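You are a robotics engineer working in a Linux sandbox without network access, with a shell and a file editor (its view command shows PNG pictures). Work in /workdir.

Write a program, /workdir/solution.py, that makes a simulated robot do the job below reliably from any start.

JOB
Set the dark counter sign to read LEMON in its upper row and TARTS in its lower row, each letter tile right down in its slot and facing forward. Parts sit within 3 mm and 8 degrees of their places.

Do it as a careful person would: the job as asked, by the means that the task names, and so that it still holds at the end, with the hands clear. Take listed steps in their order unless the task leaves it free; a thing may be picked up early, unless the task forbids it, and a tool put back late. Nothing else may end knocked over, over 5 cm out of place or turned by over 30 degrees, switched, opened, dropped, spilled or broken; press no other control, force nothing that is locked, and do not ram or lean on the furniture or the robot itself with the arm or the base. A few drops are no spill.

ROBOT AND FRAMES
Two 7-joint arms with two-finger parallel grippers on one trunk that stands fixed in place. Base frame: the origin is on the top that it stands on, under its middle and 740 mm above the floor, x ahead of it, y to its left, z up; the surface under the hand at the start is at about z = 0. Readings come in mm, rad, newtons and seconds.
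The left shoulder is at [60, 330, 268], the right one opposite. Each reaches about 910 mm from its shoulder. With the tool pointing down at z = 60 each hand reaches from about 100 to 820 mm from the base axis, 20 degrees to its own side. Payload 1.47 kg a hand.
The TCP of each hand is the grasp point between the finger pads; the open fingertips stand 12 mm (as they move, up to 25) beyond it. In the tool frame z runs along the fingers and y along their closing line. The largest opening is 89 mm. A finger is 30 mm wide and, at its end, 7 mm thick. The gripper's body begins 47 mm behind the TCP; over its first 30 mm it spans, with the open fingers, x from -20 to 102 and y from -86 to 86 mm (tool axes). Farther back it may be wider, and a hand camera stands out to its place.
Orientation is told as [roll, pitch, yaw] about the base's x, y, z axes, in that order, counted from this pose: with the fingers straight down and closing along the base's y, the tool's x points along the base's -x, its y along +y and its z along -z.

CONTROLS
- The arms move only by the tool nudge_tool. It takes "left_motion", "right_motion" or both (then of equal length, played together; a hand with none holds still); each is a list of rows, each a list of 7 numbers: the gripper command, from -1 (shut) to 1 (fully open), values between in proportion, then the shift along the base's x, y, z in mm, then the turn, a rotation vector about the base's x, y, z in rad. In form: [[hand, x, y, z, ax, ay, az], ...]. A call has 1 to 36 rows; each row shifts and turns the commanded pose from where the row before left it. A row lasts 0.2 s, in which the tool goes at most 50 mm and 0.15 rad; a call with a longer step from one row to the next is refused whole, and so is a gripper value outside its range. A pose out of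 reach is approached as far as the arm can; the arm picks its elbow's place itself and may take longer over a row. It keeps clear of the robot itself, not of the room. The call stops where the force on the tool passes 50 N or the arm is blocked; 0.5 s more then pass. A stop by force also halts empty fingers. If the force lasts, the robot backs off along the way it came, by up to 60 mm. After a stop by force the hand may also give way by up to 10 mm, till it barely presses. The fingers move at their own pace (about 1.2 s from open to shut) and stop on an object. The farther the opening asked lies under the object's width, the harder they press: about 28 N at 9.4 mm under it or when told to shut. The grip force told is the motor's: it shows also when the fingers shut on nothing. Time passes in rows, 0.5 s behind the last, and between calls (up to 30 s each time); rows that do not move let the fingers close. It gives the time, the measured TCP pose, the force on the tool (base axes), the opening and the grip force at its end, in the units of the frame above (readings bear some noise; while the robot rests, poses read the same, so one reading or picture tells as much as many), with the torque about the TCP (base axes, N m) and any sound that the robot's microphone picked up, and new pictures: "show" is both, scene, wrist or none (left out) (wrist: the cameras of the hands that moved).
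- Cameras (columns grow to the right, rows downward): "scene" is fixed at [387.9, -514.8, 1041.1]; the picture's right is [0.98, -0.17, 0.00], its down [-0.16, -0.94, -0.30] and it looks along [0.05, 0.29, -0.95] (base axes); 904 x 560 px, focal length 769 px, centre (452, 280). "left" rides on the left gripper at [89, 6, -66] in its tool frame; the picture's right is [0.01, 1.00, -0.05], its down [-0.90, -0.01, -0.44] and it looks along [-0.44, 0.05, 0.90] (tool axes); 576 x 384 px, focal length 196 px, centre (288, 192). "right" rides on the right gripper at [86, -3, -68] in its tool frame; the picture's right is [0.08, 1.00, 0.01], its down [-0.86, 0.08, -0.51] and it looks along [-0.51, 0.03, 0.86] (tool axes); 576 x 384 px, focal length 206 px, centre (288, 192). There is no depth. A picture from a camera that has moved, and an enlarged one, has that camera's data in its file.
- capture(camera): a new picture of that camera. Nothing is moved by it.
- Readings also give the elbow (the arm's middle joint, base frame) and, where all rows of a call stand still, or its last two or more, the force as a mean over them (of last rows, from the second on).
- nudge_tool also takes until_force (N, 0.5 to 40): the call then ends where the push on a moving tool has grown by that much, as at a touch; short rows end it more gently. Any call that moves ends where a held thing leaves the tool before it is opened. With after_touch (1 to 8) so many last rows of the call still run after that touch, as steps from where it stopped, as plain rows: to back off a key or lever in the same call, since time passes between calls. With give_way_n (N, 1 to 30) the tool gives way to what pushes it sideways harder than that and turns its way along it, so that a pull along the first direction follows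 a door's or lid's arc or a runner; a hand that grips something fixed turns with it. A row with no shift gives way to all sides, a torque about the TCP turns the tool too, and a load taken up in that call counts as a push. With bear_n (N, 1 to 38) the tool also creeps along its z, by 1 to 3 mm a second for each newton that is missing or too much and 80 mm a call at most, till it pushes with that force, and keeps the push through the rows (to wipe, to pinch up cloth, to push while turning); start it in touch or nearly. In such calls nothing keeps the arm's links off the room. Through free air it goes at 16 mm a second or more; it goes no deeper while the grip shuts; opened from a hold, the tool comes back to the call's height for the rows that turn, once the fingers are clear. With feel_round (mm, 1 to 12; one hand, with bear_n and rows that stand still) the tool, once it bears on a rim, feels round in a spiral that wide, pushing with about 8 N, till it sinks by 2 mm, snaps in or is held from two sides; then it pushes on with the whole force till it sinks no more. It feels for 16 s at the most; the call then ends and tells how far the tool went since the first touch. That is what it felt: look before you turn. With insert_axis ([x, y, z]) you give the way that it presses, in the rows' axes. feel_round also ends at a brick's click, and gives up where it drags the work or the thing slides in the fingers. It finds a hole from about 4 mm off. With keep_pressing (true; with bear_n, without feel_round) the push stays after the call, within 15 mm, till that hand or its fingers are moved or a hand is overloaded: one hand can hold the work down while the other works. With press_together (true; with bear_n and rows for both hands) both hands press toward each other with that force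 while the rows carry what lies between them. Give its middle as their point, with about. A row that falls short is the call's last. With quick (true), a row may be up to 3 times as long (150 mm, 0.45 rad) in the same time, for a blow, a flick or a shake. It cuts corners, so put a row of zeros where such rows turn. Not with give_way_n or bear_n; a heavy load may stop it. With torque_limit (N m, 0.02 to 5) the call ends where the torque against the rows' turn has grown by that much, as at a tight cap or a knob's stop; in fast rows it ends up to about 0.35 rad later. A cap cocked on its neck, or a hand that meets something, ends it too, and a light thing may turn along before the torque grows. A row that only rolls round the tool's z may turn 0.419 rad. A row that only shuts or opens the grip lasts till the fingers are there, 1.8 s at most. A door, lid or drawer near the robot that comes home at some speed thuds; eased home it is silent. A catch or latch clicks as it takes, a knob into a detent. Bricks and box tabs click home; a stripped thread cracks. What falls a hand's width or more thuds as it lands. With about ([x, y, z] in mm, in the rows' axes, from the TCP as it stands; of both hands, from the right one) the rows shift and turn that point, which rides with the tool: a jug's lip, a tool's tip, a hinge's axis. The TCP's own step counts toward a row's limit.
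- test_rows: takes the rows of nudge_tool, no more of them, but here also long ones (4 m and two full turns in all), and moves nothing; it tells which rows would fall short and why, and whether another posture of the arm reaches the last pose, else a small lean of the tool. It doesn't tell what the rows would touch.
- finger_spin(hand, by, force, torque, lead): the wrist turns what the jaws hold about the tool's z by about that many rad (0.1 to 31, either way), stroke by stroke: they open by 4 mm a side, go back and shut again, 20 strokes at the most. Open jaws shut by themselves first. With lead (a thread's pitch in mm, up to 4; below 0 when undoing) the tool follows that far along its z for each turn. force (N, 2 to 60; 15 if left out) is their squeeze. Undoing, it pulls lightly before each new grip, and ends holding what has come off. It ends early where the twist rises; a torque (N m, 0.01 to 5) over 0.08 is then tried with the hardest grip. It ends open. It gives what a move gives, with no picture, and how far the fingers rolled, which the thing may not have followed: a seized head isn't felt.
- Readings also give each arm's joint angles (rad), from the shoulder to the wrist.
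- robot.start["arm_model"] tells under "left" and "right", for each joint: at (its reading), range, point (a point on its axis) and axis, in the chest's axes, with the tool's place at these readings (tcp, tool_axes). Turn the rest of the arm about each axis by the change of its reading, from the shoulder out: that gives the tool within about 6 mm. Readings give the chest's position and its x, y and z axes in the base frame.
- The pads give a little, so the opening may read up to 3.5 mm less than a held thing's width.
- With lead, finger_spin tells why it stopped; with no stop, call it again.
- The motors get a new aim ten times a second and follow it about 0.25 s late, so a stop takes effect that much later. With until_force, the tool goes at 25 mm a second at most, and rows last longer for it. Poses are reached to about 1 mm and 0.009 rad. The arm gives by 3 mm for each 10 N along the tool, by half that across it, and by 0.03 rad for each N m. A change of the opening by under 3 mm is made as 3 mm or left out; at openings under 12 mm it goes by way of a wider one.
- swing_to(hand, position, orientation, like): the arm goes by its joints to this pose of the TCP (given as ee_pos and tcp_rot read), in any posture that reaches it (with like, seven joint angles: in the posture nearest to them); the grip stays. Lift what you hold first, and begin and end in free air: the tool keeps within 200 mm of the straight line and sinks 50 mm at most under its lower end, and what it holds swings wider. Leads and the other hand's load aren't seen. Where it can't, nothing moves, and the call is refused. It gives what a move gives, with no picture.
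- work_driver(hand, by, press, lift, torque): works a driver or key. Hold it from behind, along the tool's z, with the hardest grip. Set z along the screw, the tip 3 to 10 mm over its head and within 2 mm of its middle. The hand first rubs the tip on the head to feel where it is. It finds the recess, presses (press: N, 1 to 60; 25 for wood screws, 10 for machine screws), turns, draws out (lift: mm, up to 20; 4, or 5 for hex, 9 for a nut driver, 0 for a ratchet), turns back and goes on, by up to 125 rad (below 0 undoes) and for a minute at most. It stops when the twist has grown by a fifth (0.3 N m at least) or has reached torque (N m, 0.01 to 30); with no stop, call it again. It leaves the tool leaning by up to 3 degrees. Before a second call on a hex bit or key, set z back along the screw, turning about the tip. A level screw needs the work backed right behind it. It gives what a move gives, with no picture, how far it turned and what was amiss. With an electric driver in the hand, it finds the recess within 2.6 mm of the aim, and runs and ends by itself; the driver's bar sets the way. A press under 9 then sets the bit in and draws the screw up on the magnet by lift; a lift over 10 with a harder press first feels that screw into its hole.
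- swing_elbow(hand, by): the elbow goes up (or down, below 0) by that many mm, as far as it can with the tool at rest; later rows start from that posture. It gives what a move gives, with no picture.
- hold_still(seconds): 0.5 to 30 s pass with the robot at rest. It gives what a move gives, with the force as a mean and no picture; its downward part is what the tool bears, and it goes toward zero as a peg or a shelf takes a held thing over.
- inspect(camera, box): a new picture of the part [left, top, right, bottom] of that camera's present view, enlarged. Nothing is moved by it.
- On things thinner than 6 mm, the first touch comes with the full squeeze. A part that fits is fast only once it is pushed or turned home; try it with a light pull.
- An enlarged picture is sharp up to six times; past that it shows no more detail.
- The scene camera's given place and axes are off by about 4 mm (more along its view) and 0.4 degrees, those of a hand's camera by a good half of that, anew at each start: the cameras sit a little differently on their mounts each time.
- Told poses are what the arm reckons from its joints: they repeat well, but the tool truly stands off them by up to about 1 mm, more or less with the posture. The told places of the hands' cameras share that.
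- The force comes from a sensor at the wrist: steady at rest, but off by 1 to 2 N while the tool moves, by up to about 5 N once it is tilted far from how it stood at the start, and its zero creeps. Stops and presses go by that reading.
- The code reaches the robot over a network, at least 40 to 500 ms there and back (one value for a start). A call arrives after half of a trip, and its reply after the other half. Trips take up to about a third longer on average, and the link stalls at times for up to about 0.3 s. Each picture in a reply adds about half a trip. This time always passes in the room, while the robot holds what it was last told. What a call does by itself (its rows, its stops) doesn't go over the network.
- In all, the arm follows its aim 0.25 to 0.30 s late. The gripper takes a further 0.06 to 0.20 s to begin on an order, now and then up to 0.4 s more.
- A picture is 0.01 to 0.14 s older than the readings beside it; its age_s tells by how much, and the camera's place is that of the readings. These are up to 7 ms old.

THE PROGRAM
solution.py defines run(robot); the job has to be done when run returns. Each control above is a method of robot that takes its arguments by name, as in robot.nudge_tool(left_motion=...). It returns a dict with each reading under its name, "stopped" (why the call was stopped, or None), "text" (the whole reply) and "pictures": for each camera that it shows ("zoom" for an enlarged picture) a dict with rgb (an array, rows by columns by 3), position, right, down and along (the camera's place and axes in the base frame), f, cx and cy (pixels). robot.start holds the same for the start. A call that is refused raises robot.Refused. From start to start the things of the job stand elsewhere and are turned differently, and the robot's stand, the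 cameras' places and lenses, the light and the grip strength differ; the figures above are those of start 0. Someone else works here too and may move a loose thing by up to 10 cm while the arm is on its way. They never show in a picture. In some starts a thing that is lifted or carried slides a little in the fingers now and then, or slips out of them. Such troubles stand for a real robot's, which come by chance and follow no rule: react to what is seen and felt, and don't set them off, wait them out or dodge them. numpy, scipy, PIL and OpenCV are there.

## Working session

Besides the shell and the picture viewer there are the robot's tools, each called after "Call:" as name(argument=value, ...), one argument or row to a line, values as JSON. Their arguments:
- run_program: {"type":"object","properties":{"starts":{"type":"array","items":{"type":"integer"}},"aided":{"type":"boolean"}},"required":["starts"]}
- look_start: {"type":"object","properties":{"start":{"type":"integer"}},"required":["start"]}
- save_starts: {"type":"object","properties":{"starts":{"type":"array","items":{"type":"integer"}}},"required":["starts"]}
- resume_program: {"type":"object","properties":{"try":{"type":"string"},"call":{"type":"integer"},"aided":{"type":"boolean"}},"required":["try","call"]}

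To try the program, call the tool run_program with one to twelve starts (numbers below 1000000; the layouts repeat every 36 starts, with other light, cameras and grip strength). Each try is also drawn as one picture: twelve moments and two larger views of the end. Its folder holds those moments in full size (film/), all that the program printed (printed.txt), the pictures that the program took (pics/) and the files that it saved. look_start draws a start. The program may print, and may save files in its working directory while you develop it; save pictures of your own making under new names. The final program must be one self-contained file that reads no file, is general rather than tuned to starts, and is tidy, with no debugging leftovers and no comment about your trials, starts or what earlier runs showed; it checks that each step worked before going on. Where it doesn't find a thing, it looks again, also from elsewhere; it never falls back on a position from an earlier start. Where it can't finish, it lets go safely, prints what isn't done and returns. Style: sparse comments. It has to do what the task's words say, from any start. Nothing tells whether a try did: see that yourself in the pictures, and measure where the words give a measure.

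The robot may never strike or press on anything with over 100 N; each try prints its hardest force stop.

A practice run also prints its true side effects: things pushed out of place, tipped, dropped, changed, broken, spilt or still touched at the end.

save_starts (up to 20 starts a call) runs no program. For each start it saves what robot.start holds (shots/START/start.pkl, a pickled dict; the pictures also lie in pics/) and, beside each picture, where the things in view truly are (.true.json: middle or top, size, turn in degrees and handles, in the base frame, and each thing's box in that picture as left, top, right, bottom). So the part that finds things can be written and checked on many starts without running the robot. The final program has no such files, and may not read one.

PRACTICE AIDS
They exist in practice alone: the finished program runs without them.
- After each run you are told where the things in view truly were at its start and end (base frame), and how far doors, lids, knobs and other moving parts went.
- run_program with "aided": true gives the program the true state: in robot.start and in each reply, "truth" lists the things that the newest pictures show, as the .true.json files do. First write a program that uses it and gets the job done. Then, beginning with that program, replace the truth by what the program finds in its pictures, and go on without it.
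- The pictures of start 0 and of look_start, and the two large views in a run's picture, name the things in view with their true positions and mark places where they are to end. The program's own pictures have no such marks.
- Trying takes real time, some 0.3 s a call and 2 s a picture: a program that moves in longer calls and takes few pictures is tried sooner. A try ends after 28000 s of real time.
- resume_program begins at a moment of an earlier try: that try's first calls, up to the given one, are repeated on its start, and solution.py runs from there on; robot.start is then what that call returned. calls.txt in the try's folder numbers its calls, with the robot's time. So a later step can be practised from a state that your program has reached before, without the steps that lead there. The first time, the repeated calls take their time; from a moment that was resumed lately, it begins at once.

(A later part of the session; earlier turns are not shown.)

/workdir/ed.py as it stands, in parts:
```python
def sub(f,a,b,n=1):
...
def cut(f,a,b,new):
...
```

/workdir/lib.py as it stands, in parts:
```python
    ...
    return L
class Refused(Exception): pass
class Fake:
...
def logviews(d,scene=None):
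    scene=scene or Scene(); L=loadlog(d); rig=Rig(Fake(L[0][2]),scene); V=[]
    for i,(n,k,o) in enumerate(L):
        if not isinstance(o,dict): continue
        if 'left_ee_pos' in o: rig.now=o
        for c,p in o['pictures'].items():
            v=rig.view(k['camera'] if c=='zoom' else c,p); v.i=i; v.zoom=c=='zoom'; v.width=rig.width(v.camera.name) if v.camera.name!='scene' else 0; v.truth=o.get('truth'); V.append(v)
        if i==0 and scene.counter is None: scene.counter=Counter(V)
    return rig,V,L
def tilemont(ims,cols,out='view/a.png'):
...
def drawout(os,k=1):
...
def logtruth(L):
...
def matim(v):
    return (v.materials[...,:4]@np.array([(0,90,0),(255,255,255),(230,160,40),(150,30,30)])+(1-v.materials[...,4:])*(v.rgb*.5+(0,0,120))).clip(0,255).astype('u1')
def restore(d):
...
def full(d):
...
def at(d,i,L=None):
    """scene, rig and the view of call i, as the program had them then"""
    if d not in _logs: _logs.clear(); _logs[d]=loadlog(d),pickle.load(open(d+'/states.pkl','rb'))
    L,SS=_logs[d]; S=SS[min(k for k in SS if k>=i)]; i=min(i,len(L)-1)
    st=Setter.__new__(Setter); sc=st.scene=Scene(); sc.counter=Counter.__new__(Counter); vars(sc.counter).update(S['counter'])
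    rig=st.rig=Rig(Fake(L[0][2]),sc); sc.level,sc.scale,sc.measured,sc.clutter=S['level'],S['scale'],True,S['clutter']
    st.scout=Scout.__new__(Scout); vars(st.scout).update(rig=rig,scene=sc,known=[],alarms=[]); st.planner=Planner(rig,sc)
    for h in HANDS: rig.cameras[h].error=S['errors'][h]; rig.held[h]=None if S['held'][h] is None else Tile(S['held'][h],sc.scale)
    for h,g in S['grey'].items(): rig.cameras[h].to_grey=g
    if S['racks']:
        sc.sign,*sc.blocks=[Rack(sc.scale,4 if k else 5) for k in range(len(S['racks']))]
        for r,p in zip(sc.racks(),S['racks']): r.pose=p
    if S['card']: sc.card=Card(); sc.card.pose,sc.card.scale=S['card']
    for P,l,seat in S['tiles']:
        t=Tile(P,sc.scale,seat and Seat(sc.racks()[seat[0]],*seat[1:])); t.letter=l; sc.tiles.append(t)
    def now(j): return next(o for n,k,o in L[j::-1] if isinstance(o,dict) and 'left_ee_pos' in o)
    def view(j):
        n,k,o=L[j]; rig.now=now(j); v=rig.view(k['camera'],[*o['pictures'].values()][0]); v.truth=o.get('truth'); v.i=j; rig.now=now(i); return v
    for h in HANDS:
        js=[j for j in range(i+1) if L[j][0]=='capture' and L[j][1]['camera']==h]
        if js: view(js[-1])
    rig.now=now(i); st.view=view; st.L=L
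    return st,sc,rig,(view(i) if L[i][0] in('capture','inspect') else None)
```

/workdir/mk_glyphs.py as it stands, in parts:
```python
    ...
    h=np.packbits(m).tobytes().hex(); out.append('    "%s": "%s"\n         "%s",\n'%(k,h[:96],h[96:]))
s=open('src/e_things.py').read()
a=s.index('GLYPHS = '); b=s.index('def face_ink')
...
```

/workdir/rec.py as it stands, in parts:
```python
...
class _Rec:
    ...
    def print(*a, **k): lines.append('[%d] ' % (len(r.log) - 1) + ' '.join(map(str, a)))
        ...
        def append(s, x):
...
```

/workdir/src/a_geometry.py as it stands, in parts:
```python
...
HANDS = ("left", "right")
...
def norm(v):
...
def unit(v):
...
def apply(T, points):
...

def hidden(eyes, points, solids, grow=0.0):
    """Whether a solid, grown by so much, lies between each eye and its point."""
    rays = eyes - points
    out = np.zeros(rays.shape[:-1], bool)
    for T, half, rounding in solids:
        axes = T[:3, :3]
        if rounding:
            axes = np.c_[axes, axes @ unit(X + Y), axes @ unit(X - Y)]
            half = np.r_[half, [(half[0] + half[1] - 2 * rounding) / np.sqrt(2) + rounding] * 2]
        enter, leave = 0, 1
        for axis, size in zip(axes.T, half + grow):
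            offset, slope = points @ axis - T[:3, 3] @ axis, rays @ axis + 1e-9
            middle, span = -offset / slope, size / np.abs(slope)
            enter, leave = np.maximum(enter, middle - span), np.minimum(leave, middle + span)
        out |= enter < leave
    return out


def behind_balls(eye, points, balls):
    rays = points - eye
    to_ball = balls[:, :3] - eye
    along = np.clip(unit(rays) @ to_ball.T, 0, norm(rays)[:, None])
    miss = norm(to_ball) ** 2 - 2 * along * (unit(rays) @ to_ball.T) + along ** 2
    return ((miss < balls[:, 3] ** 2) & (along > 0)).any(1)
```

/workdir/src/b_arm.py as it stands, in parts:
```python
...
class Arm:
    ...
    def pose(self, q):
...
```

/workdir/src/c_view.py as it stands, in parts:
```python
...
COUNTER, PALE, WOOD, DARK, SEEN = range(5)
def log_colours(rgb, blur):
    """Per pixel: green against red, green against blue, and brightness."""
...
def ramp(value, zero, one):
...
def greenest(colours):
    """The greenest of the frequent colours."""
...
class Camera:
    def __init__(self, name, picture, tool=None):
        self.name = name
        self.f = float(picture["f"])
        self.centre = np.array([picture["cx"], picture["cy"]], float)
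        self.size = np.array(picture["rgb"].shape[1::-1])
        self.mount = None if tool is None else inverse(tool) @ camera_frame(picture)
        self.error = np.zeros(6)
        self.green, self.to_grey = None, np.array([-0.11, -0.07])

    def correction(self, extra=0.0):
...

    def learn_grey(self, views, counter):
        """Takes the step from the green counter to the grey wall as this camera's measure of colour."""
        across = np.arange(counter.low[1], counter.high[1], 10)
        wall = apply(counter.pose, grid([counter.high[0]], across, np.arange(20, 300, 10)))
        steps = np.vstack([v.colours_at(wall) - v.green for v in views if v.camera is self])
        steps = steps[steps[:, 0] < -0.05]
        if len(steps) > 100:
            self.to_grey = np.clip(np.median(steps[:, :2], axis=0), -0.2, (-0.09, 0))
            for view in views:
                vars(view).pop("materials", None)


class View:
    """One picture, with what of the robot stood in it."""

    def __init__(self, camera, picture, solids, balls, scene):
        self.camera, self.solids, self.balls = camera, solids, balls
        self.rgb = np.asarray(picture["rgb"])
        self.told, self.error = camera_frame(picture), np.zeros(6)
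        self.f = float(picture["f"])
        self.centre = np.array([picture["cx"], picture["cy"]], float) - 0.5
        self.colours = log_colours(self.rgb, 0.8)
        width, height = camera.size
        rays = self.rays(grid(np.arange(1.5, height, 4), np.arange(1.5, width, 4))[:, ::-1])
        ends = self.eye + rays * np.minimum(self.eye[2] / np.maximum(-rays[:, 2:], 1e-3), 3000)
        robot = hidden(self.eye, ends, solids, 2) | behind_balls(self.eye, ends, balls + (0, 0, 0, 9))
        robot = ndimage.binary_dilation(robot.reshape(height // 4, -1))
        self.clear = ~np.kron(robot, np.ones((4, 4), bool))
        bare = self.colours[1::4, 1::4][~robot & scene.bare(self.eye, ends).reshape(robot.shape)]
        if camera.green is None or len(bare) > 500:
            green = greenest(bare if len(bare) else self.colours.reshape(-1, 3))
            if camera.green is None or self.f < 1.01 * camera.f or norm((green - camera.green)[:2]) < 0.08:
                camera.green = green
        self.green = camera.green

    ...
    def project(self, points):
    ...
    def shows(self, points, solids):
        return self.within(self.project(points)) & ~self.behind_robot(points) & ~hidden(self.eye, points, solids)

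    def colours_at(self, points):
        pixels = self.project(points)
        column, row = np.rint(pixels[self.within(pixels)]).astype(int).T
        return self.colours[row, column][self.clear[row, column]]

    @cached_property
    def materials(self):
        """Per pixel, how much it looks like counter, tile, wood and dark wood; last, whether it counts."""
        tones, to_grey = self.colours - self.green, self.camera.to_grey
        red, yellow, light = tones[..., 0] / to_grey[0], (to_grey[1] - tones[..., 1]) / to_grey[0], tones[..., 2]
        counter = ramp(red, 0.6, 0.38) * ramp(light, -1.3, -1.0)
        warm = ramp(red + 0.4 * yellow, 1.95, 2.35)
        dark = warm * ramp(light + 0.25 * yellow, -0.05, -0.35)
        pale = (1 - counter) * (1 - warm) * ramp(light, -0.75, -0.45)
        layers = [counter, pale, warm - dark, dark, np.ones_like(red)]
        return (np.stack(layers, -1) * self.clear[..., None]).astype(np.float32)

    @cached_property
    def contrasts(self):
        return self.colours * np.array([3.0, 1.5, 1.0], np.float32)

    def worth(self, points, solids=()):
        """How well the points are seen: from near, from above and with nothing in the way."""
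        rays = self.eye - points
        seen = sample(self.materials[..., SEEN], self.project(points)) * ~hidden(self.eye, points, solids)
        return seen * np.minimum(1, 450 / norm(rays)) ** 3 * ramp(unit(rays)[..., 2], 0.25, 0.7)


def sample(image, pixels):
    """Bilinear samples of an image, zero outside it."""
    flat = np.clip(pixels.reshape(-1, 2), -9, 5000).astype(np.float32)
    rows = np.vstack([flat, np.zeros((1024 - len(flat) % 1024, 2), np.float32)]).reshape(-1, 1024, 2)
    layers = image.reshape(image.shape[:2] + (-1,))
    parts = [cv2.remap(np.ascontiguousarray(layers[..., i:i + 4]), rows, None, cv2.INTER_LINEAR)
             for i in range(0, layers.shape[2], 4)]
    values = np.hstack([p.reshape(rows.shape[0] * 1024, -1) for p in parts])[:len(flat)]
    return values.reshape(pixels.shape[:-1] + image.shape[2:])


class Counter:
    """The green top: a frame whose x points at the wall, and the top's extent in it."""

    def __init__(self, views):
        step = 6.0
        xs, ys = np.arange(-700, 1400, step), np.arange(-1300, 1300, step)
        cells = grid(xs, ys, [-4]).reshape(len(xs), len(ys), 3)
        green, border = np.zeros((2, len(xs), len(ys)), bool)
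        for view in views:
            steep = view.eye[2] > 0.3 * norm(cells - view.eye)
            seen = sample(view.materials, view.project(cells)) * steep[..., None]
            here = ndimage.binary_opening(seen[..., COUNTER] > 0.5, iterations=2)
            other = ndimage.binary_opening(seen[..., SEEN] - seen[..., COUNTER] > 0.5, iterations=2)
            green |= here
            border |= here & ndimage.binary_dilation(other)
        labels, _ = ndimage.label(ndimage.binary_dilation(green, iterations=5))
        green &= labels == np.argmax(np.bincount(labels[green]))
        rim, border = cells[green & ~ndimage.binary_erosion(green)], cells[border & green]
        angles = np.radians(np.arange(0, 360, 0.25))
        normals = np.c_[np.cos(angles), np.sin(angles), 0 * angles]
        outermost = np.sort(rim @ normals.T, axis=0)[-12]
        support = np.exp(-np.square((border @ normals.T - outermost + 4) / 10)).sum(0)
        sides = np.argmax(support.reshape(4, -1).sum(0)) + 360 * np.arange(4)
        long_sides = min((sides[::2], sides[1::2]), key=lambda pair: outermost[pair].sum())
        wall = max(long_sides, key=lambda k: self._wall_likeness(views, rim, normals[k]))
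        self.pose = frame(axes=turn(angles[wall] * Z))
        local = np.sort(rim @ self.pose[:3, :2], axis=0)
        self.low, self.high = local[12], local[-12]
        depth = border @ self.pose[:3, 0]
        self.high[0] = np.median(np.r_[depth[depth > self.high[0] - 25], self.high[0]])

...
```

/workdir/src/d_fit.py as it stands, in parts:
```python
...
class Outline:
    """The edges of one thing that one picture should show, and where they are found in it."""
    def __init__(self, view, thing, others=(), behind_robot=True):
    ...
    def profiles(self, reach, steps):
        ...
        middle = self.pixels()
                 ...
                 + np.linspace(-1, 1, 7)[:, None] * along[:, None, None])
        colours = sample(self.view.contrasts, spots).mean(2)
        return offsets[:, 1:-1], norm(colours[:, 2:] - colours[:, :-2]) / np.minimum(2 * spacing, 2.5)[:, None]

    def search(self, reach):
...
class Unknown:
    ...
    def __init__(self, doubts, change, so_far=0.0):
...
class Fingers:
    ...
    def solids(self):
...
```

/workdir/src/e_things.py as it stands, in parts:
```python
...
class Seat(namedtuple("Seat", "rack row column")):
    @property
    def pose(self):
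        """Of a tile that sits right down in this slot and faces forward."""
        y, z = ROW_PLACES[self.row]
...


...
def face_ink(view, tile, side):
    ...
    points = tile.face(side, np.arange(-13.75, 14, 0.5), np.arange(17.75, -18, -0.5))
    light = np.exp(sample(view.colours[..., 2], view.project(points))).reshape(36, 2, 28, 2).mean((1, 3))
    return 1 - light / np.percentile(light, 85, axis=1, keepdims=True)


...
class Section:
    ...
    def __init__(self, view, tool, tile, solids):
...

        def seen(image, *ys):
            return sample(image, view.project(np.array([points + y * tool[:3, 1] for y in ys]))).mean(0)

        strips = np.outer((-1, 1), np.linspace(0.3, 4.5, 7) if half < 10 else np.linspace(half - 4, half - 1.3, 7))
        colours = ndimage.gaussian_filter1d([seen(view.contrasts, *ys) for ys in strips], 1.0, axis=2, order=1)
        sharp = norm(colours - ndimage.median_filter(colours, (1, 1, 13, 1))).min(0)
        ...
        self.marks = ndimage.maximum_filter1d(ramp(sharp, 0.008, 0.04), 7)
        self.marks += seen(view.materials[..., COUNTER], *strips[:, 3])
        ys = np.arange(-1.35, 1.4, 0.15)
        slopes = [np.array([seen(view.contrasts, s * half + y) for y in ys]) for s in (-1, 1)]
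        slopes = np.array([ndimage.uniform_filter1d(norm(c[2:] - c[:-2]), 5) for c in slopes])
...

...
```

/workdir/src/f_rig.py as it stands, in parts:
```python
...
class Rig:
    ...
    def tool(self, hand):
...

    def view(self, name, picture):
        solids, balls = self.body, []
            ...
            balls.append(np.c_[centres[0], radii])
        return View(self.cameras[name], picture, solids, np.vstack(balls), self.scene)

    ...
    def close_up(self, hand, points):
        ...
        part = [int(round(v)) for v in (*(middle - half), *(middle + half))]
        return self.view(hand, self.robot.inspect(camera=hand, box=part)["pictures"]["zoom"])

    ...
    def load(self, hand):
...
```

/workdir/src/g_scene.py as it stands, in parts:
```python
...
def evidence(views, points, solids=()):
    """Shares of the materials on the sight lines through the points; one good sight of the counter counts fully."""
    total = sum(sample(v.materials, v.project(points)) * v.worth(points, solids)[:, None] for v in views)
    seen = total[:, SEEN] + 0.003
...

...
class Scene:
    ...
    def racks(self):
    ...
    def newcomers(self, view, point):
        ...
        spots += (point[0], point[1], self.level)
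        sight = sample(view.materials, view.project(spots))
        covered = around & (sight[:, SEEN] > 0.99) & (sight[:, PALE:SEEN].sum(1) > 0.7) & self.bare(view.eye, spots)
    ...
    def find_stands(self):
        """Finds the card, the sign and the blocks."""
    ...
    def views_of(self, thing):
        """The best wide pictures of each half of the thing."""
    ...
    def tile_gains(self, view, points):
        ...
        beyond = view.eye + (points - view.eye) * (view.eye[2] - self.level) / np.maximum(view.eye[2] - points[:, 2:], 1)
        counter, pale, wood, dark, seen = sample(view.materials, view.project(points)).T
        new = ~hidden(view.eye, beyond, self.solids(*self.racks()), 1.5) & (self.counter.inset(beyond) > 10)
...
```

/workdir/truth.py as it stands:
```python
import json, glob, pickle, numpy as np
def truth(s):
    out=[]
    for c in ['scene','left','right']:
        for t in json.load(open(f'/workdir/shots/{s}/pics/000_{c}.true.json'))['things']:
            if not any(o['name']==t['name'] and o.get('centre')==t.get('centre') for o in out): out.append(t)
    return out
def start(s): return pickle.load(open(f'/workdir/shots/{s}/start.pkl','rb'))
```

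```bash
cd /workdir && export OMP_NUM_THREADS=1 OPENBLAS_NUM_THREADS=1 && rm -rf src_bak2 && cp -r src src_bak2 && cat ed.py && cat > /tmp/e.py <<'E'
from ed import *
cut('src/a_geometry.py','def hidden(','def behind_balls','''def hidden(eyes, points, solids, grow=0.0):
    """Whether a solid, grown by so much, lies between each eye and its point."""
    rays = eyes - points
    out = np.zeros(rays.shape[:-1], bool)
    points, rays = np.broadcast_to(points, rays.shape).reshape(-1, 3), rays.reshape(-1, 3)
    aside = np.array([rays[:, 1], -rays[:, 0]]) / (np.hypot(rays[:, 0], rays[:, 1]) + 1e-9)
    passing = aside[0] * points[:, 0] + aside[1] * points[:, 1]
    for T, half, rounding in solids:
        axes, near = T[:3, :3], np.flatnonzero(np.abs(T[:2, 3] @ aside - passing) < norm(half + grow))
        if rounding:
            axes = np.c_[axes, axes @ unit(X + Y), axes @ unit(X - Y)]
            half = np.r_[half, [(half[0] + half[1] - 2 * rounding) / np.sqrt(2) + rounding] * 2]
        offsets, slopes = axes.T @ (points[near] - T[:3, 3]).T, axes.T @ rays[near].T + 1e-9
        middles, spans = -offsets / slopes, (half + grow)[:, None] / np.abs(slopes)
        out.flat[near[(middles - spans).max(0, initial=0) < (middles + spans).min(0, initial=1)]] = True
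    return out


''')
f='src/c_view.py'
sub(f,'self.green, self.to_grey = None, np.array([-0.11, -0.07])\n','self.wide_greens, self.close_greens, self.to_grey = [], [], np.array([-0.11, -0.07])\n')
sub(f,'''    def learn_grey(''','''    def learn_green(self, bare, whole, enlarged):
        """The counter's colour, from the pixels that should show it; enlarged pictures have a cast of their own."""
        greens = self.close_greens if enlarged else self.wide_greens
        if len(bare) > 500 or not self.wide_greens:
            greens.append(greenest(bare if len(bare) else whole))
        return np.median(greens[-3:], axis=0) if enlarged and greens else self.wide_greens[-1]

    def learn_grey(''')
sub(f,'vars(view).pop("materials", None)','vars(view).pop("_layers", None)')
sub(f,'def __init__(self, camera, picture, solids, balls, scene):','def __init__(self, camera, picture, enlarged, solids, balls, scene):')
cut(f,'        if camera.green is None or len(bare)','\n    @property\n    def pose','        self.green = camera.learn_green(bare, self.colours.reshape(-1, 3), enlarged)\n')
sub(f,'''        self.rgb = np.asarray(picture["rgb"])
''','')
sub(f,'log_colours(self.rgb, 0.8)','log_colours(np.asarray(picture["rgb"]), 0.8)')
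sub(f,'self.clear = ~np.kron(robot, np.ones((4, 4), bool))','self.clear = np.kron(~robot, np.full((4, 4), 255, np.uint8))')
sub(f,'[self.clear[row, column]]','[self.clear[row, column] > 0]')
cut(f,'    @cached_property\n    def materials','class Counter','''    @cached_property
    def _layers(self):
        tones, to_grey = self.colours - self.green, self.camera.to_grey
        red, yellow, light = tones[..., 0] / to_grey[0], (to_grey[1] - tones[..., 1]) / to_grey[0], tones[..., 2]
        counter = ramp(red, 0.6, 0.38) * ramp(light, -1.3, -1.0)
        warm = ramp(red + 0.4 * yellow, 1.95, 2.35)
        dark = warm * ramp(light + 0.25 * yellow, -0.05, -0.35)
        pale = (1 - counter) * (1 - warm) * ramp(light, -0.75, -0.45)
        return np.rint(np.stack([counter, pale, warm - dark, dark], -1) * self.clear[..., None]).astype(np.uint8)

    def materials(self, points):
        """How much each point's pixel looks like counter, tile, wood and dark wood; last, whether it counts."""
        pixels = self.project(points)
        return np.concatenate([sample(self._layers, pixels), sample(self.clear, pixels)[..., None]], -1) / 255

    def contrasts(self, pixels):
        return sample(self.colours, pixels) * np.float32([3.0, 1.5, 1.0])

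    def worth(self, points, solids=()):
        """How well the points are seen: from near, from above and with nothing in the way."""
        rays = self.eye - points
        seen = sample(self.clear, self.project(points)) / 255 * ~hidden(self.eye, points, solids)
        return seen * np.minimum(1, 450 / norm(rays)) ** 3 * ramp(unit(rays)[..., 2], 0.25, 0.7)


def sample(image, pixels):
    """Bilinear samples of an image, zero outside it."""
    flat = np.clip(pixels.reshape(-1, 2), -9, 5000).astype(np.float32)
    rows = np.vstack([flat, np.zeros((1024 - len(flat) % 1024, 2), np.float32)])
    values = cv2.remap(image, rows.reshape(-1, 1024, 2), None, cv2.INTER_LINEAR).reshape(len(rows), -1)
    return values[:len(flat)].reshape(pixels.shape[:-1] + image.shape[2:])


''')
sub(f,'sample(view.materials, view.project(cells))','view.materials(cells)')
sub('src/d_fit.py','sample(self.view.contrasts, spots)','self.view.contrasts(spots)')
f='src/e_things.py'
sub(f,'sample(view.colours[..., 2], view.project(points))','sample(view.colours, view.project(points))[:, 2]')
sub(f,'''        def seen(image, *ys):
            return sample(image, view.project(np.array([points + y * tool[:3, 1] for y in ys]))).mean(0)
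''','''        def planes(*ys):
            return np.array([points + y * tool[:3, 1] for y in ys])

        def seen(*ys):
            return view.contrasts(view.project(planes(*ys))).mean(0)
''')
sub(f,'seen(view.contrasts, *ys)','seen(*ys)')
sub(f,'seen(view.materials[..., COUNTER], *strips[:, 3])','view.materials(planes(*strips[:, 3]))[..., COUNTER].mean(0)')
sub(f,'seen(view.contrasts, s * half + y)','seen(s * half + y)')
f='src/f_rig.py'
sub(f,'def view(self, name, picture):','def view(self, name, picture, enlarged=False):')
sub(f,'picture, solids, np.vstack(balls)','picture, enlarged, solids, np.vstack(balls)')
sub(f,'["pictures"]["zoom"])','["pictures"]["zoom"], True)')
f='src/g_scene.py'
sub(f,'sample(v.materials, v.project(points))','v.materials(points)',2)
sub(f,'sample(view.materials, view.project(spots))','view.materials(spots)')
sub(f,'sample(view.materials, view.project(points))','view.materials(points)')
f='lib.py'
sub(f,"class Refused(Exception): pass","""_vi=View.__init__
def _vinit(s,c,p,*a): s.rgb=p['rgb']; _vi(s,c,p,*a)
View.__init__=_vinit
class Refused(Exception): pass""")
sub(f,"else c,p);","else c,p,c=='zoom');")
sub(f,"[*o['pictures'].values()][0]);","[*o['pictures'].values()][0],n=='inspect');")
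sub(f,"(v.materials[...,:4]@","(v._layers/255@")
sub(f,"(1-v.materials[...,4:])","(1-v.clear[...,None]/255)")
sub(f,"""        if js: view(js[-1])
""","""        if js: view(js[-1])
        for j in [j for j in range(i+1) if L[j][0]=='inspect' and L[j][1]['camera']==h][:6:2]: view(j)
""")
E
PYTHONPATH=. python3 /tmp/e.py && grep -n "materials\|contrasts\|\.green" src/*.py | cut -c1-140; python3 replay.py runs/023_start6 260 2>&1 | cut -c1-150
```

```text
def sub(f,a,b,n=1):
    p='/workdir/src/'+f if '/' not in f else f; s=open(p).read()
    assert s.count(a)>=1,(f,a)
    assert n==0 or s.count(a)==n,(f,a,s.count(a))
    open(p,'w').write(s.replace(a,b))
def cut(f,a,b,new):
    p='/workdir/src/'+f; s=open(p).read(); i=s.index(a); j=s.index(b,i+len(a)) if b else len(s)
    open(p,'w').write(s[:i]+new+s[j:])
rss 147
25 rss 293 peak 313 cpu 6
50 rss 377 peak 377 cpu 17
75 rss 470 peak 523 cpu 39
100 rss 491 peak 523 cpu 42
calibrated [0.98 1.   0.99 1.   0.96 1.   1.   1.   1.   1.   1.   1.  ] [ 231.2 -203.2   -4.5] 232.5
surveyed 14 151.1
125 rss 564 peak 564 cpu 83
carry R [100.  -7.  40.] left 2.0 [-0.5  0.  -0.9] [375.   0.  28.] 215.1
150 rss 613 peak 741 cpu 99
carry R [375.  -1.  28.] left 0.6 [ 0.  0. -1.] [ 217. -184.   40.] 260.4
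175 rss 623 peak 764 cpu 106
200 rss 623 peak 764 cpu 107
carry E [77. 31. 41.] left 2.5 [ 0.   0.3 -1. ] [ 283. -200.   69.] 330.3
225 rss 618 peak 764 cpu 113
carry T [ 452. -516.   28.] right 1.6 [ 0.3  0.  -1. ] [ 180. -207.   41.] 382.3
250 rss 614 peak 764 cpu 119
end at 260
end at 261
         12557517 function calls (12538347 primitive calls) in 120.314 seconds

   Ordered by: internal time
   List reduced from 733 to 12 due to restriction <12>

   ncalls  tottime  percall  cumtime  percall filename:lineno(function)
    14947   33.182    0.002   36.003    0.002 /workdir/src/a_geometry.py:99(hidden)
    14662    7.759    0.001    8.516    0.001 /workdir/src/a_geometry.py:85(distance_to)
      132    6.998    0.053    8.768    0.066 /workdir/src/e_things.py:243(at)
    12324    6.698    0.001    6.698    0.001 {built-in method numpy.ascontiguousarray}
   258577    6.282    0.000    6.282    0.000 {method 'reduce' of 'numpy.ufunc' objects}
    31654    4.151    0.000    5.260    0.000 /workdir/src/c_view.py:95(project)
    12324    3.348    0.000    3.348    0.000 {remap}
    12476    2.066    0.000    3.816    0.000 /workdir/src/b_arm.py:90(links)
     3827    1.905    0.000    2.934    0.001 /workdir/src/a_geometry.py:117(behind_balls)
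    41544    1.817    0.000    1.983    0.000 /workdir/src/a_geometry.py:63(apply)

Traceback (most recent call last):
  File "/tmp/e.py", line 2, in <module>
    cut('src/a_geometry.py','def hidden(','def behind_balls','''def hidden(eyes, points, solids, grow=0.0):
    ~~~^^^^^^^^^^^^^^^^^^^^^^^^^^^^^^^^^^^^^^^^^^^^^^^^^^^^^^^^^^^^^^^^^^^^^^^^^^^^^^^^^^^^^^^^^^^^^^^^^^^^
  File "/workdir/ed.py", line 7, in cut
    p='/workdir/src/'+f; s=open(p).read(); i=s.index(a); j=s.index(b,i+len(a)) if b else len(s)
                           ~~~~^^^
FileNotFoundError: [Errno 2] No such file or directory: '/workdir/src/src/a_geometry.py'
```

```bash
cd /workdir && export OMP_NUM_THREADS=1 OPENBLAS_NUM_THREADS=1 && cat > ed.py <<'E'
import os
def path(f): return '/workdir/'+f if os.path.exists('/workdir/'+f) else '/workdir/src/'+f
def sub(f,a,b,n=1):
    p=path(f); s=open(p).read()
    assert s.count(a)>=1,(f,a)
    assert n==0 or s.count(a)==n,(f,a,s.count(a))
    open(p,'w').write(s.replace(a,b))
def cut(f,a,b,new):
    p=path(f); s=open(p).read(); i=s.index(a); j=s.index(b,i+len(a)) if b else len(s)
    open(p,'w').write(s[:i]+new+s[j:])
E
PYTHONPATH=. python3 /tmp/e.py && grep -n "materials\|contrasts\|\.green" src/*.py | cut -c1-140 && python3 replay.py runs/023_start6 260 2>&1 | cut -c1-120 | head -30
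```

```text
src/c_view.py:59:        steps = np.vstack([v.colours_at(wall) - v.green for v in views if v.camera is self])
src/c_view.py:83:        self.green = camera.learn_green(bare, self.colours.reshape(-1, 3), enlarged)
src/c_view.py:121:        tones, to_grey = self.colours - self.green, self.camera.to_grey
src/c_view.py:129:    def materials(self, points):
src/c_view.py:134:    def contrasts(self, pixels):
src/c_view.py:162:            seen = view.materials(cells) * steep[..., None]
src/c_view.py:188:        tones = np.vstack([v.colours_at(strip @ [normal, along]) - v.green for v in views])
src/d_fit.py:112:        colours = self.view.contrasts(spots).mean(2)
src/e_things.py:221:            return view.contrasts(view.project(planes(*ys))).mean(0)
src/e_things.py:228:        self.marks += view.materials(planes(*strips[:, 3]))[..., COUNTER].mean(0)
src/g_scene.py:10:    """Shares of the materials on the sight lines through the points; one good sight of the counter counts fully."""
src/g_scene.py:11:    total = sum(v.materials(points) * v.worth(points, solids)[:, None] for v in views)
src/g_scene.py:149:        sight = view.materials(spots)
src/g_scene.py:216:        counter, pale, wood, dark, seen = view.materials(points).T
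src/g_scene.py:272:        total = sum(v.materials(points) * v.worth(points, known)[..., None] for v in self.views)
rss 147
25 rss 249 peak 291 cpu 7
50 rss 271 peak 298 cpu 15
75 rss 350 peak 428 cpu 35
100 rss 350 peak 428 cpu 38
calibrated [0.98 1.   0.99 1.   0.96 1.   1.   1.   1.   1.   1.   1.  ] [ 231.2 -203.2   -4.5] 232.5
surveyed 14 151.1
end at 102
         9225240 function calls (9225187 primitive calls) in 63.117 seconds

   Ordered by: internal time
   List reduced from 615 to 12 due to restriction <12>

   ncalls  tottime  percall  cumtime  percall filename:lineno(function)
    11376   17.791    0.002   24.066    0.002 /workdir/src/a_geometry.py:99(hidden)
   552696    5.742    0.000    5.742    0.000 {method 'reduce' of 'numpy.ufunc' objects}
    24279    3.177    0.000    4.021    0.000 /workdir/src/c_view.py:97(project)
     1636    2.325    0.001    2.501    0.002 /workdir/src/a_geometry.py:85(distance_to)
    10361    1.726    0.000    1.726    0.000 {remap}
   219018    1.420    0.000    5.150    0.000 /workdir/src/a_geometry.py:36(norm)
       10    1.291    0.129   18.974    1.897 /workdir/src/g_scene.py:173(find)
    28384    1.187    0.000    1.293    0.000 /workdir/src/a_geometry.py:63(apply)
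     2777    1.010    0.000    1.609    0.001 /workdir/src/a_geometry.py:117(behind_balls)
    48643    0.836    0.000    0.836    0.000 /workdir/src/a_geometry.py:28(turn)
```

```bash
cd /workdir && export OMP_NUM_THREADS=1 OPENBLAS_NUM_THREADS=1 && head -30 runs/023_start17/out.txt | cut -c1-130; head -12 runs/023_start18/out.txt | cut -c1-130; cat > t_a.py <<'E'
exec(open('lib.py').read())
ims=[]
for d,i in (('runs/023_start17',138),('runs/023_start18',109)):
    st,sc,rig,v=at(d,i)
    t=min(sc.tiles,key=lambda t:norm(v.project(t.pose[:3,3])-(288,192)))
    print(t.letter,t.pose[:3],apply(t.pose,[-6*sc.scale*Z]),[(u['name'],u['centre'],u.get('yaw'),u['size']) for u in v.truth if norm(u['centre']-t.pose[:3,3])<120])
    print([ (u['name'],u['centre']) for u in logtruth(st.L[:i]) if norm(u['centre']-t.pose[:3,3])<50])
    ims+=[drawout([Outline(v,x,sc.solids(x)) for x in sc.tiles+sc.racks()]),matim(v)]
tilemont(ims,2)
E
python3 t_a.py
```

```text
[72] calibrated [1.   0.97 0.99 0.96 1.   0.9  0.94 1.   1.   0.94 1.   1.  ] [ 247.8 -327.4   -5.9] 231.5
[72] surveyed 16 117.4
[78] rival [ 410. -734.   33.] 0.39 0 67
[97] rival [ 411. -734.   33.] 0.13 0 75
[103] rival [ 493. -739.    1.] 0.19 0 58
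[109] carry L [183. 155.   1.] right 2.9 [ 0.  1. -0.] [375.   0.   1.] 182.3
[116]    tile 0.98 60 [-0.5  0.4  0. ] 0.0
[118]    tile 1.0 58 [ 0.1 -0.3  0. ] 0.0
[120]    width -0.0 [0.3, 0.1, 0.3] 26.1
[123]    grip 3.63 [ 0.1  0.  -0.5] 0.5
[127]    grip 3.87 [-0.1  0.  -0.3] 0.0
[133]    tile 1.0 60 [0.1 0.4 0. ] 0.4
[133] carry L [375.   0.   1.] right 4.2 [ 0.   0.9 -0.5] [375.  25.  27.] 250.3
[135]    tile 1.0 58 [ 0.1 -0.1  0. ] 0.2
[137]    tile 0.04 56 [-4.4 -1.2  0. ] 0.3
[138] Trying again: a tile is not seen where it should be
[188] surveyed 14 346.9
[190] carry L [330.  53.   1.] left 4.3 [ 0.   0.7 -0.7] [375. -25.  27.] 376.1
[193]    tile 1.0 46 [0.6 0.6 0. ] 0.0
[195]    tile 1.0 46 [-0.  -0.1  0. ] 0.1
[197]    width -0.0 [-0.2, -0.4, 0.5] 25.5
[201]    grip 3.76 [-0.4  0.   1.1] 0.4
[204]    grip 3.76 [-0.4  0.   0.7] 0.3
[210]    tile 1.0 50 [-0.3  0.3  0. ] 0.3
[210] carry L [375. -25.  27.] left 0.8 [ 0.  0. -1.] [ 189. -256.   67.] 427.5
[213]    tile 1.0 45 [-0.4 -0.6  0. ] 0.2
[215]    tile 1.0 47 [0.3 0.  0. ] 0.1
[217]    width -0.2 [0.0, 0.2, -0.1] 26.2
[222]    grip 3.87 [-0.1  0.   0. ] 0.5
[223]    rack 1.0 89 [0.1 0.6 0. ] 0.0
[60] calibrated [0.94 0.99 1.   0.99 0.97 0.99 1.   1.   1.   1.   1.   1.  ] [ 319.5 -135.4   -8.9] 230.1
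[60] surveyed 14 95.7
[88] carry N [ 76. -21.  -2.] left 6.8 [0.7 0.7 0. ] [350.  75.  -2.] 138.8
[92]    tile 1.0 62 [-0.5  0.2  0. ] 0.0
[95]    tile 1.0 31 [ 0.6 -0.4  0. ] 0.3
[97]    width -0.2 [-0.4, 0.1, 0.0] 27.0
[109]    tile 0.52 65 [-1.5  0.9 -0.8] 2.2
[109] Trying again: a tile is not seen where it should be
[164] surveyed 14 273.9
[167] carry L [198. 245.  -2.] right 4.9 [ 0.   1.  -0.3] [ 410. -127.   64.] 306.4
[172]    tile 1.0 58 [-0.4  0.1  0. ] 0.0
[174]    tile 0.98 58 [-0.4 -0.9  0. ] 0.7Traceback (most recent call last):
  File "/workdir/t_a.py", line 5, in <module>
    t=min(sc.tiles,key=lambda t:norm(v.project(t.pose[:3,3])-(288,192)))
ValueError: min() iterable argument is empty
```

View /workdir/view/a.png

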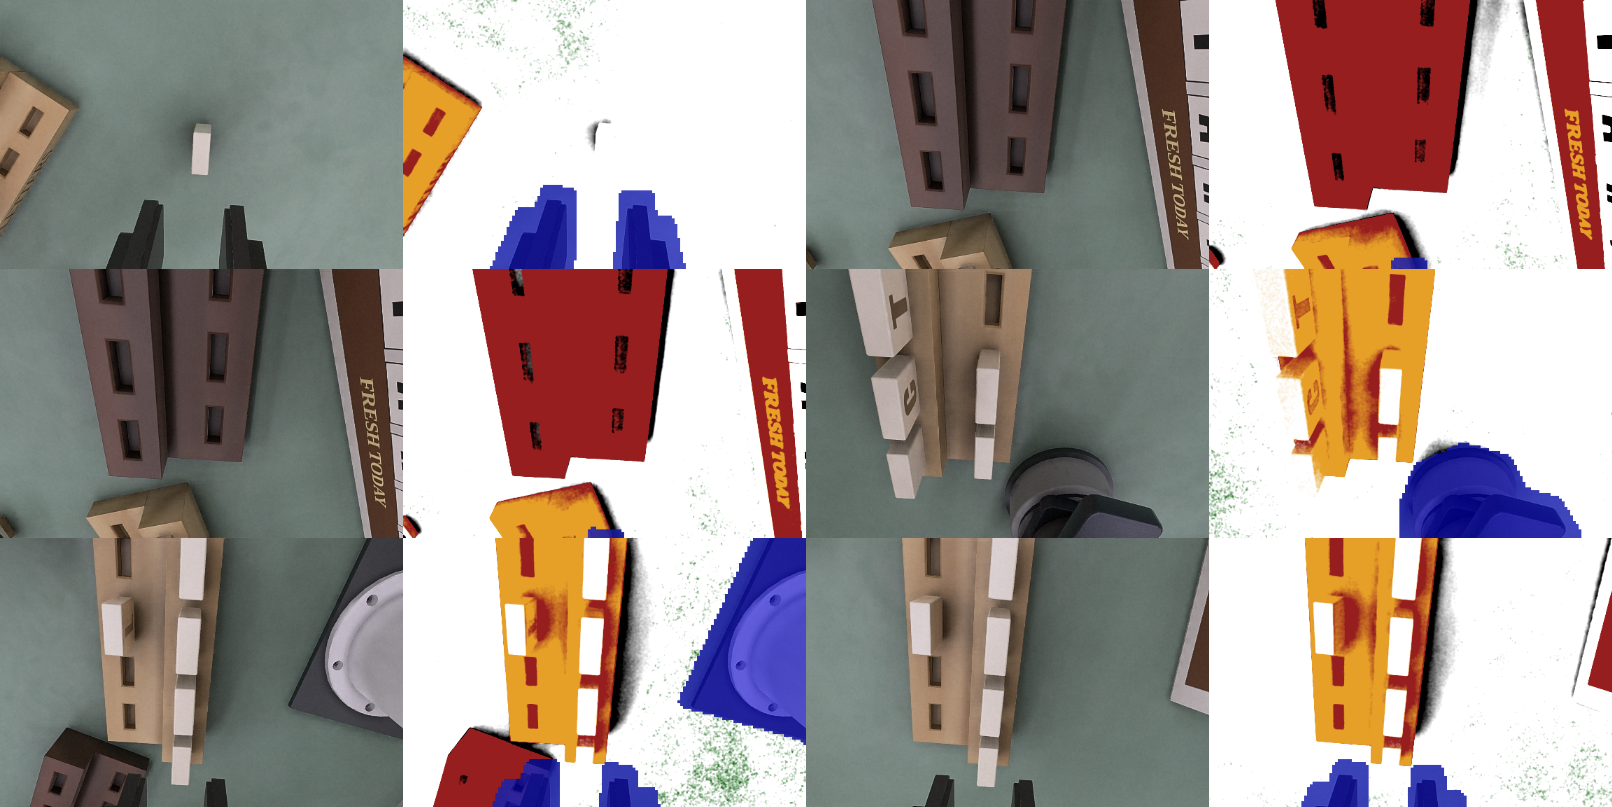

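```bash
cd /workdir && export OMP_NUM_THREADS=1 OPENBLAS_NUM_THREADS=1 && sed -i "s/(('runs\/023_start17',138),('runs\/023_start18',109))/(('runs\/023_start17',78),('runs\/023_start17',135),('runs\/023_start17',137),('runs\/023_start18',109))/; s/,matim(v)\]/]/" t_a.py && python3 t_a.py; python3 t_calls.py runs/023_start17 135-138
```

```text
None [[  -0.3     0.71    0.64  409.41]
 [  -0.91   -0.01   -0.41 -733.66]
 [  -0.28   -0.7     0.65   30.77]] [[ 405.75 -731.3    27.03]] []
[]
L [[  0.7    0.     0.71 375.06]
 [ -0.71   0.     0.7    0.36]
 [  0.    -1.     0.     0.78]] [[370.97  -3.66   0.78]] [('letter l tile', [372.0, -4.0, 1.0], -45.0, [35.0, 13.0, 54.0])]
[('letter l tile', [372.0, -4.0, 43.0]), ('letter l tile', [372.0, -4.0, 28.0]), ('letter l tile', [372.0, -3.0, 19.0]), ('letter l tile', [372.0, -3.0, 1.0])]
L [[  0.7    0.     0.71 375.21]
 [ -0.71   0.     0.7    0.28]
 [  0.    -1.     0.     0.78]] [[371.13  -3.76   0.78]] [('letter l tile', [327.0, 49.0, 1.0], -47.0, [35.0, 13.0, 54.0])]
[('letter l tile', [372.0, -4.0, 43.0]), ('letter l tile', [372.0, -4.0, 28.0]), ('letter l tile', [372.0, -3.0, 19.0]), ('letter l tile', [372.0, -3.0, 1.0])]
N [[ -0.71   0.71   0.   350.  ]
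 [  0.     0.    -1.    75.  ]
 [ -0.71  -0.71   0.     7.89]] [[350.    80.71   7.89]] [('letter n tile', [348.0, 75.0, -2.0], -179.0, [34.0, 13.0, 53.0])]
[('letter n tile', [349.0, 75.0, 33.0]), ('letter n tile', [349.0, 75.0, 23.0]), ('letter n tile', [349.0, 74.0, 8.0]), ('letter n tile', [348.0, 75.0, -2.0])]
135 inspect right [('letter l', [372.0, -4.0, 1.0], -45.0, 90)]
136 nudge right [   0.1   -0.  -125.9] [385.4, 10.6, 44.7] [0.2, 0.0, 0.4] 44.5 260.9 
137 inspect right []
138 nudge right [  0.    0.  125.9] [385.5, 10.6, 170.0] [0.0, -0.4, -0.2] 44.5 263.4 
```

View /workdir/view/a.png

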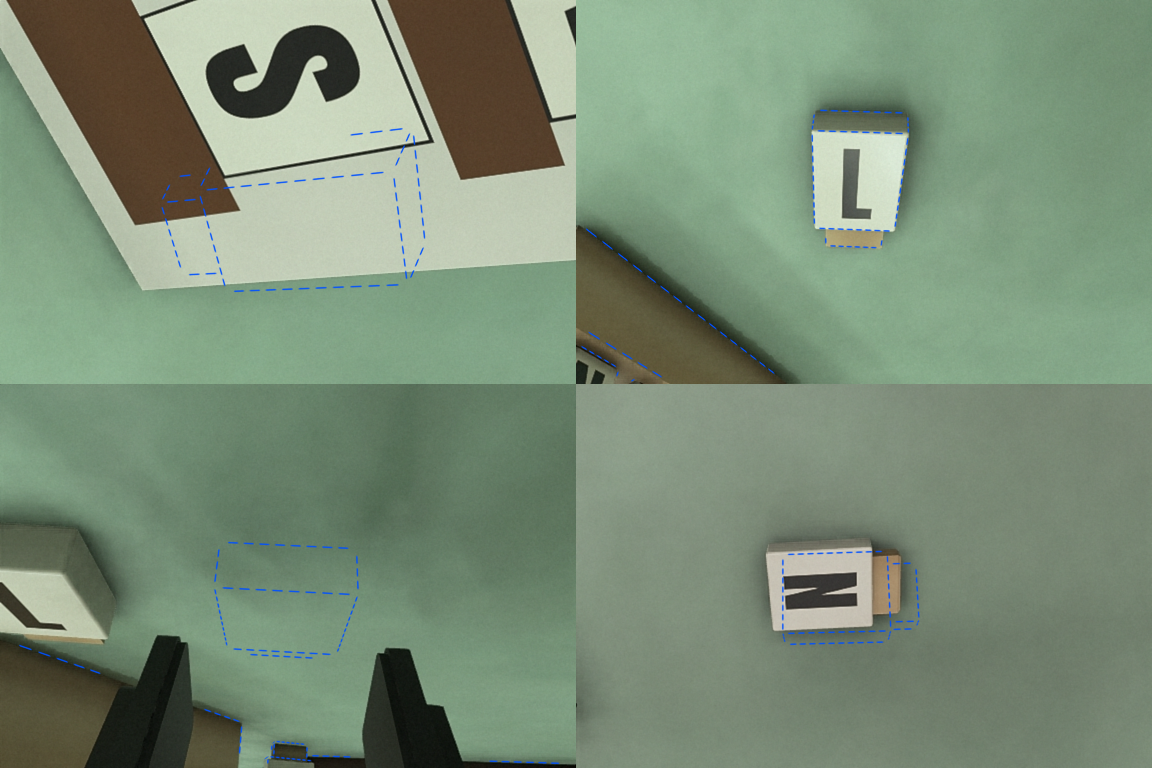

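```bash
cd /workdir && export OMP_NUM_THREADS=1 OPENBLAS_NUM_THREADS=1 && cat > t_surv.py <<'E'
"""stored survey results against the truth"""
exec(open('lib.py').read())
import sys,re
def yaw(T): return np.degrees(np.arctan2(T[1,0],T[0,0]))
for d in sys.argv[1:]:
    try: SS=pickle.load(open(d+'/states.pkl','rb')); L=pickle.load(open(d+'/log.pkl','rb'))
    except FileNotFoundError: continue
    T=logtruth(L); out=[]
    for i in [int(m) for m in re.findall(r'\[(\d+)\] surveyed',open(d+'/out.txt').read())][:6]:
        S=SS[min(k for k in SS if k>i)]; t=[t for t in T if 'card' in t['name']]
        if not S['card'] or not t: out.append('%d nocard'%i); continue
        P,s=S['card']; t=t[0]
        out.append('%d: %s %.1f L%.0f n%d/%d c%d'%(i,((P[:3,3]-t['centre'])@P[:3,:2]).round(),(yaw(P)-t['yaw']+180)%360-180,s*300-t['size'][0],len(S['tiles']),len(S['racks']),len(S['clutter'])))
    print(d[5:],t and (t['size'][0], round(S['scale']*300)),*out,sep=' | ')
E
python3 t_surv.py runs/02[0-3]*
```

```text
020_start0 | (302.0, 282) | 61: [1. 2.] 0.4 L4 n14/3 c3 | 183: [3. 5.] 0.6 L2 n14/3 c3 | 232: [3. 2.] 0.9 L12 n14/3 c2 | 272: [3. 3.] 0.5 L2 n13/3 c5 | 308: [1. 2.] 0.2 L1 n13/3 c3 | 350: [2. 2.] 0.2 L1 n13/3 c3
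020_start1 | (314.0, 284) | 58: [3. 5.] 0.1 L7 n14/3 c2 | 201: [-2.  2.] -0.3 L2 n13/3 c2 | 249: [0. 2.] 0.2 L2 n13/3 c1 | 298: [2. 3.] 0.3 L2 n13/3 c4
020_start29 | (286.0, 282) | 109: [-0.  2.] -0.1 L2 n15/3 c2 | 225: [-0.  1.] 0.2 L3 n15/3 c9 | 282: [-1.  0.] -0.2 L0 n14/3 c2 | 413: [-3.  0.] -0.2 L4 n14/3 c3 | 450: [-2. -0.] -0.3 L4 n14/3 c2 | 549: [-3. -0.] -0.3 L4 n13/3 c5
021_start0 | (302.0, 282) | 99: [2. 3.] 0.3 L3 n14/3 c1 | 357: [1. 2.] 0.2 L2 n14/3 c5
021_start1 | (314.0, 284) | 55: [1. 4.] 0.2 L1 n14/3 c1 | 403: [3. 3.] 0.4 L-1 n14/3 c3
021_start2 | (307.0, 285) | 101: [-2.  3.] -0.0 L3 n14/3 c3 | 220: [-1.  0.] -0.2 L0 n14/3 c4 | 318: [-2.  4.] 0.1 L2 n14/3 c4 | 439: [0. 2.] -0.3 L2 n13/3 c1
021_start29 | (286.0, 282) | 98: [-0.  2.] -0.1 L1 n14/3 c2 | 202: [-1.  1.] -0.3 L2 n14/3 c4
022_start15 | (295.0, 288) | 88: [0. 1.] 0.3 L6 n14/3 c3 | 475 nocard | 536 nocard | 597: [2. 0.] 0.4 L6 n13/3 c5
022_start17 | (302.0, 287) | 82: [ 2. -0.] 0.3 L4 n14/3 c3 | 194 nocard | 221 nocard | 257: [-1.  0.] 0.4 L2 n15/3 c1Traceback (most recent call last):
  File "/workdir/t_surv.py", line 14, in <module>
    print(d[5:],t and (t['size'][0], round(S['scale']*300)),*out,sep=' | ')
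                       ~^^^^^^^^
TypeError: list indices must be integers or slices, not str
```

```bash
cd /workdir && export OMP_NUM_THREADS=1 OPENBLAS_NUM_THREADS=1 && sed -i "s/print(d\[5:\],t and.*/print(d[5:],*out,sep=' | ')/" t_surv.py && python3 t_surv.py runs/022_start{18,21,5,9} runs/023*; cat >> lib.py <<'E'
def survey_at(d,i):
    """scene with the wide views of the survey that ended at call i"""
    import re
    st,sc,rig,v=at(d,i+1); L=st.L
    t=[int(m) for m in re.findall(r'\[(\d+)\] Trying',open(d+'/out.txt').read()) if int(m)<i]
    sc.tiles,sc.blocks,sc.sign,sc.card=[],[],None,None
    sc.views=[]
    if not t:
        rig.now=L[0][2]; sc.views=[rig.view(h,L[0][2]['pictures'][h]) for h in HANDS]
    sc.views+=[st.view(j) for j in range(max(t,default=0)+1,i+1) if L[j][0]=='capture']
    return st,sc,rig
def yaw(T): return np.degrees(np.arctan2(T[1,0],T[0,0]))
E
cat > t_a.py <<'E'
exec(open('lib.py').read())
d='runs/023_start17'
st,sc,rig=survey_at(d,72); t=[t for t in logtruth(st.L) if 'card' in t['name']][0]; print(t)
sc.find_stands(); c=sc.card; print(c.pose[:3,3],yaw(c.pose),c.scale*300,c.score,np.round(c.matches,2))
vs=sc.views_of(c); ims=[]
for v in vs[:6]:
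    o=Outline(v,c); o.search(2); ims.append(drawout([o]))
tilemont(ims,3)
E
python3 t_a.py
```

```text
022_start18 | 64: [-1.  3.] -0.4 L1 n14/3 c1 | 521 nocard | 578 nocard | 627 nocard | 679 nocard | 732 nocard
022_start21 | 98: [1. 2.] 0.1 L4 n14/3 c2
022_start5 | 104: [1. 3.] 0.8 L2 n14/3 c4 | 208: [-6.  2.] 0.2 L-11 n15/3 c3 | 287: [9. 2.] 0.9 L19 n14/3 c1 | 387 nocard | 448: [1. 1.] 0.5 L4 n14/3 c1
022_start9 | 69: [3. 2.] 0.0 L3 n14/3 c6
023_start17 | 72: [-22.  -4.] 0.2 L-24 n16/3 c2 | 188: [-1.  2.] 0.2 L2 n14/3 c2
023_start18 | 60: [-1.  4.] -0.2 L1 n14/3 c1 | 164: [-1.  2.] -0.4 L1 n14/3 c1
023_start4 | 72: [ 4. -0.] -0.3 L7 n14/3 c1 | 155: [2. 0.] -0.6 L7 n14/3 c1 | 210: [2. 0.] -0.3 L5 n13/3 c2 | 322: [ 1. -0.] -0.3 L7 n14/3 c1 | 403: [-1.  3.] -0.3 L3 n13/3 c3 | 505: [2. 1.] -0.3 L4 n14/3 c4
023_start6 | 100: [1. 3.] 0.5 L1 n14/3 c2
023_start9 | 66: [2. 1.] -0.0 L2 n14/3 c5
{'name': 'sign card', 'centre': [477.0, -599.0, 89.0], 'size': [302.0, 149.0, 189.0], 'yaw': -102.0, 'tilt': 0, 'foot_top_z': [-6.0, 183.0]}
[ 476.6  -580.83   -5.92] -101.69616127646718 280.9608640030352 1.245596932656889 [0.49 0.4  0.37 0.49 0.45 0.46 0.44 0.46 0.45]
```

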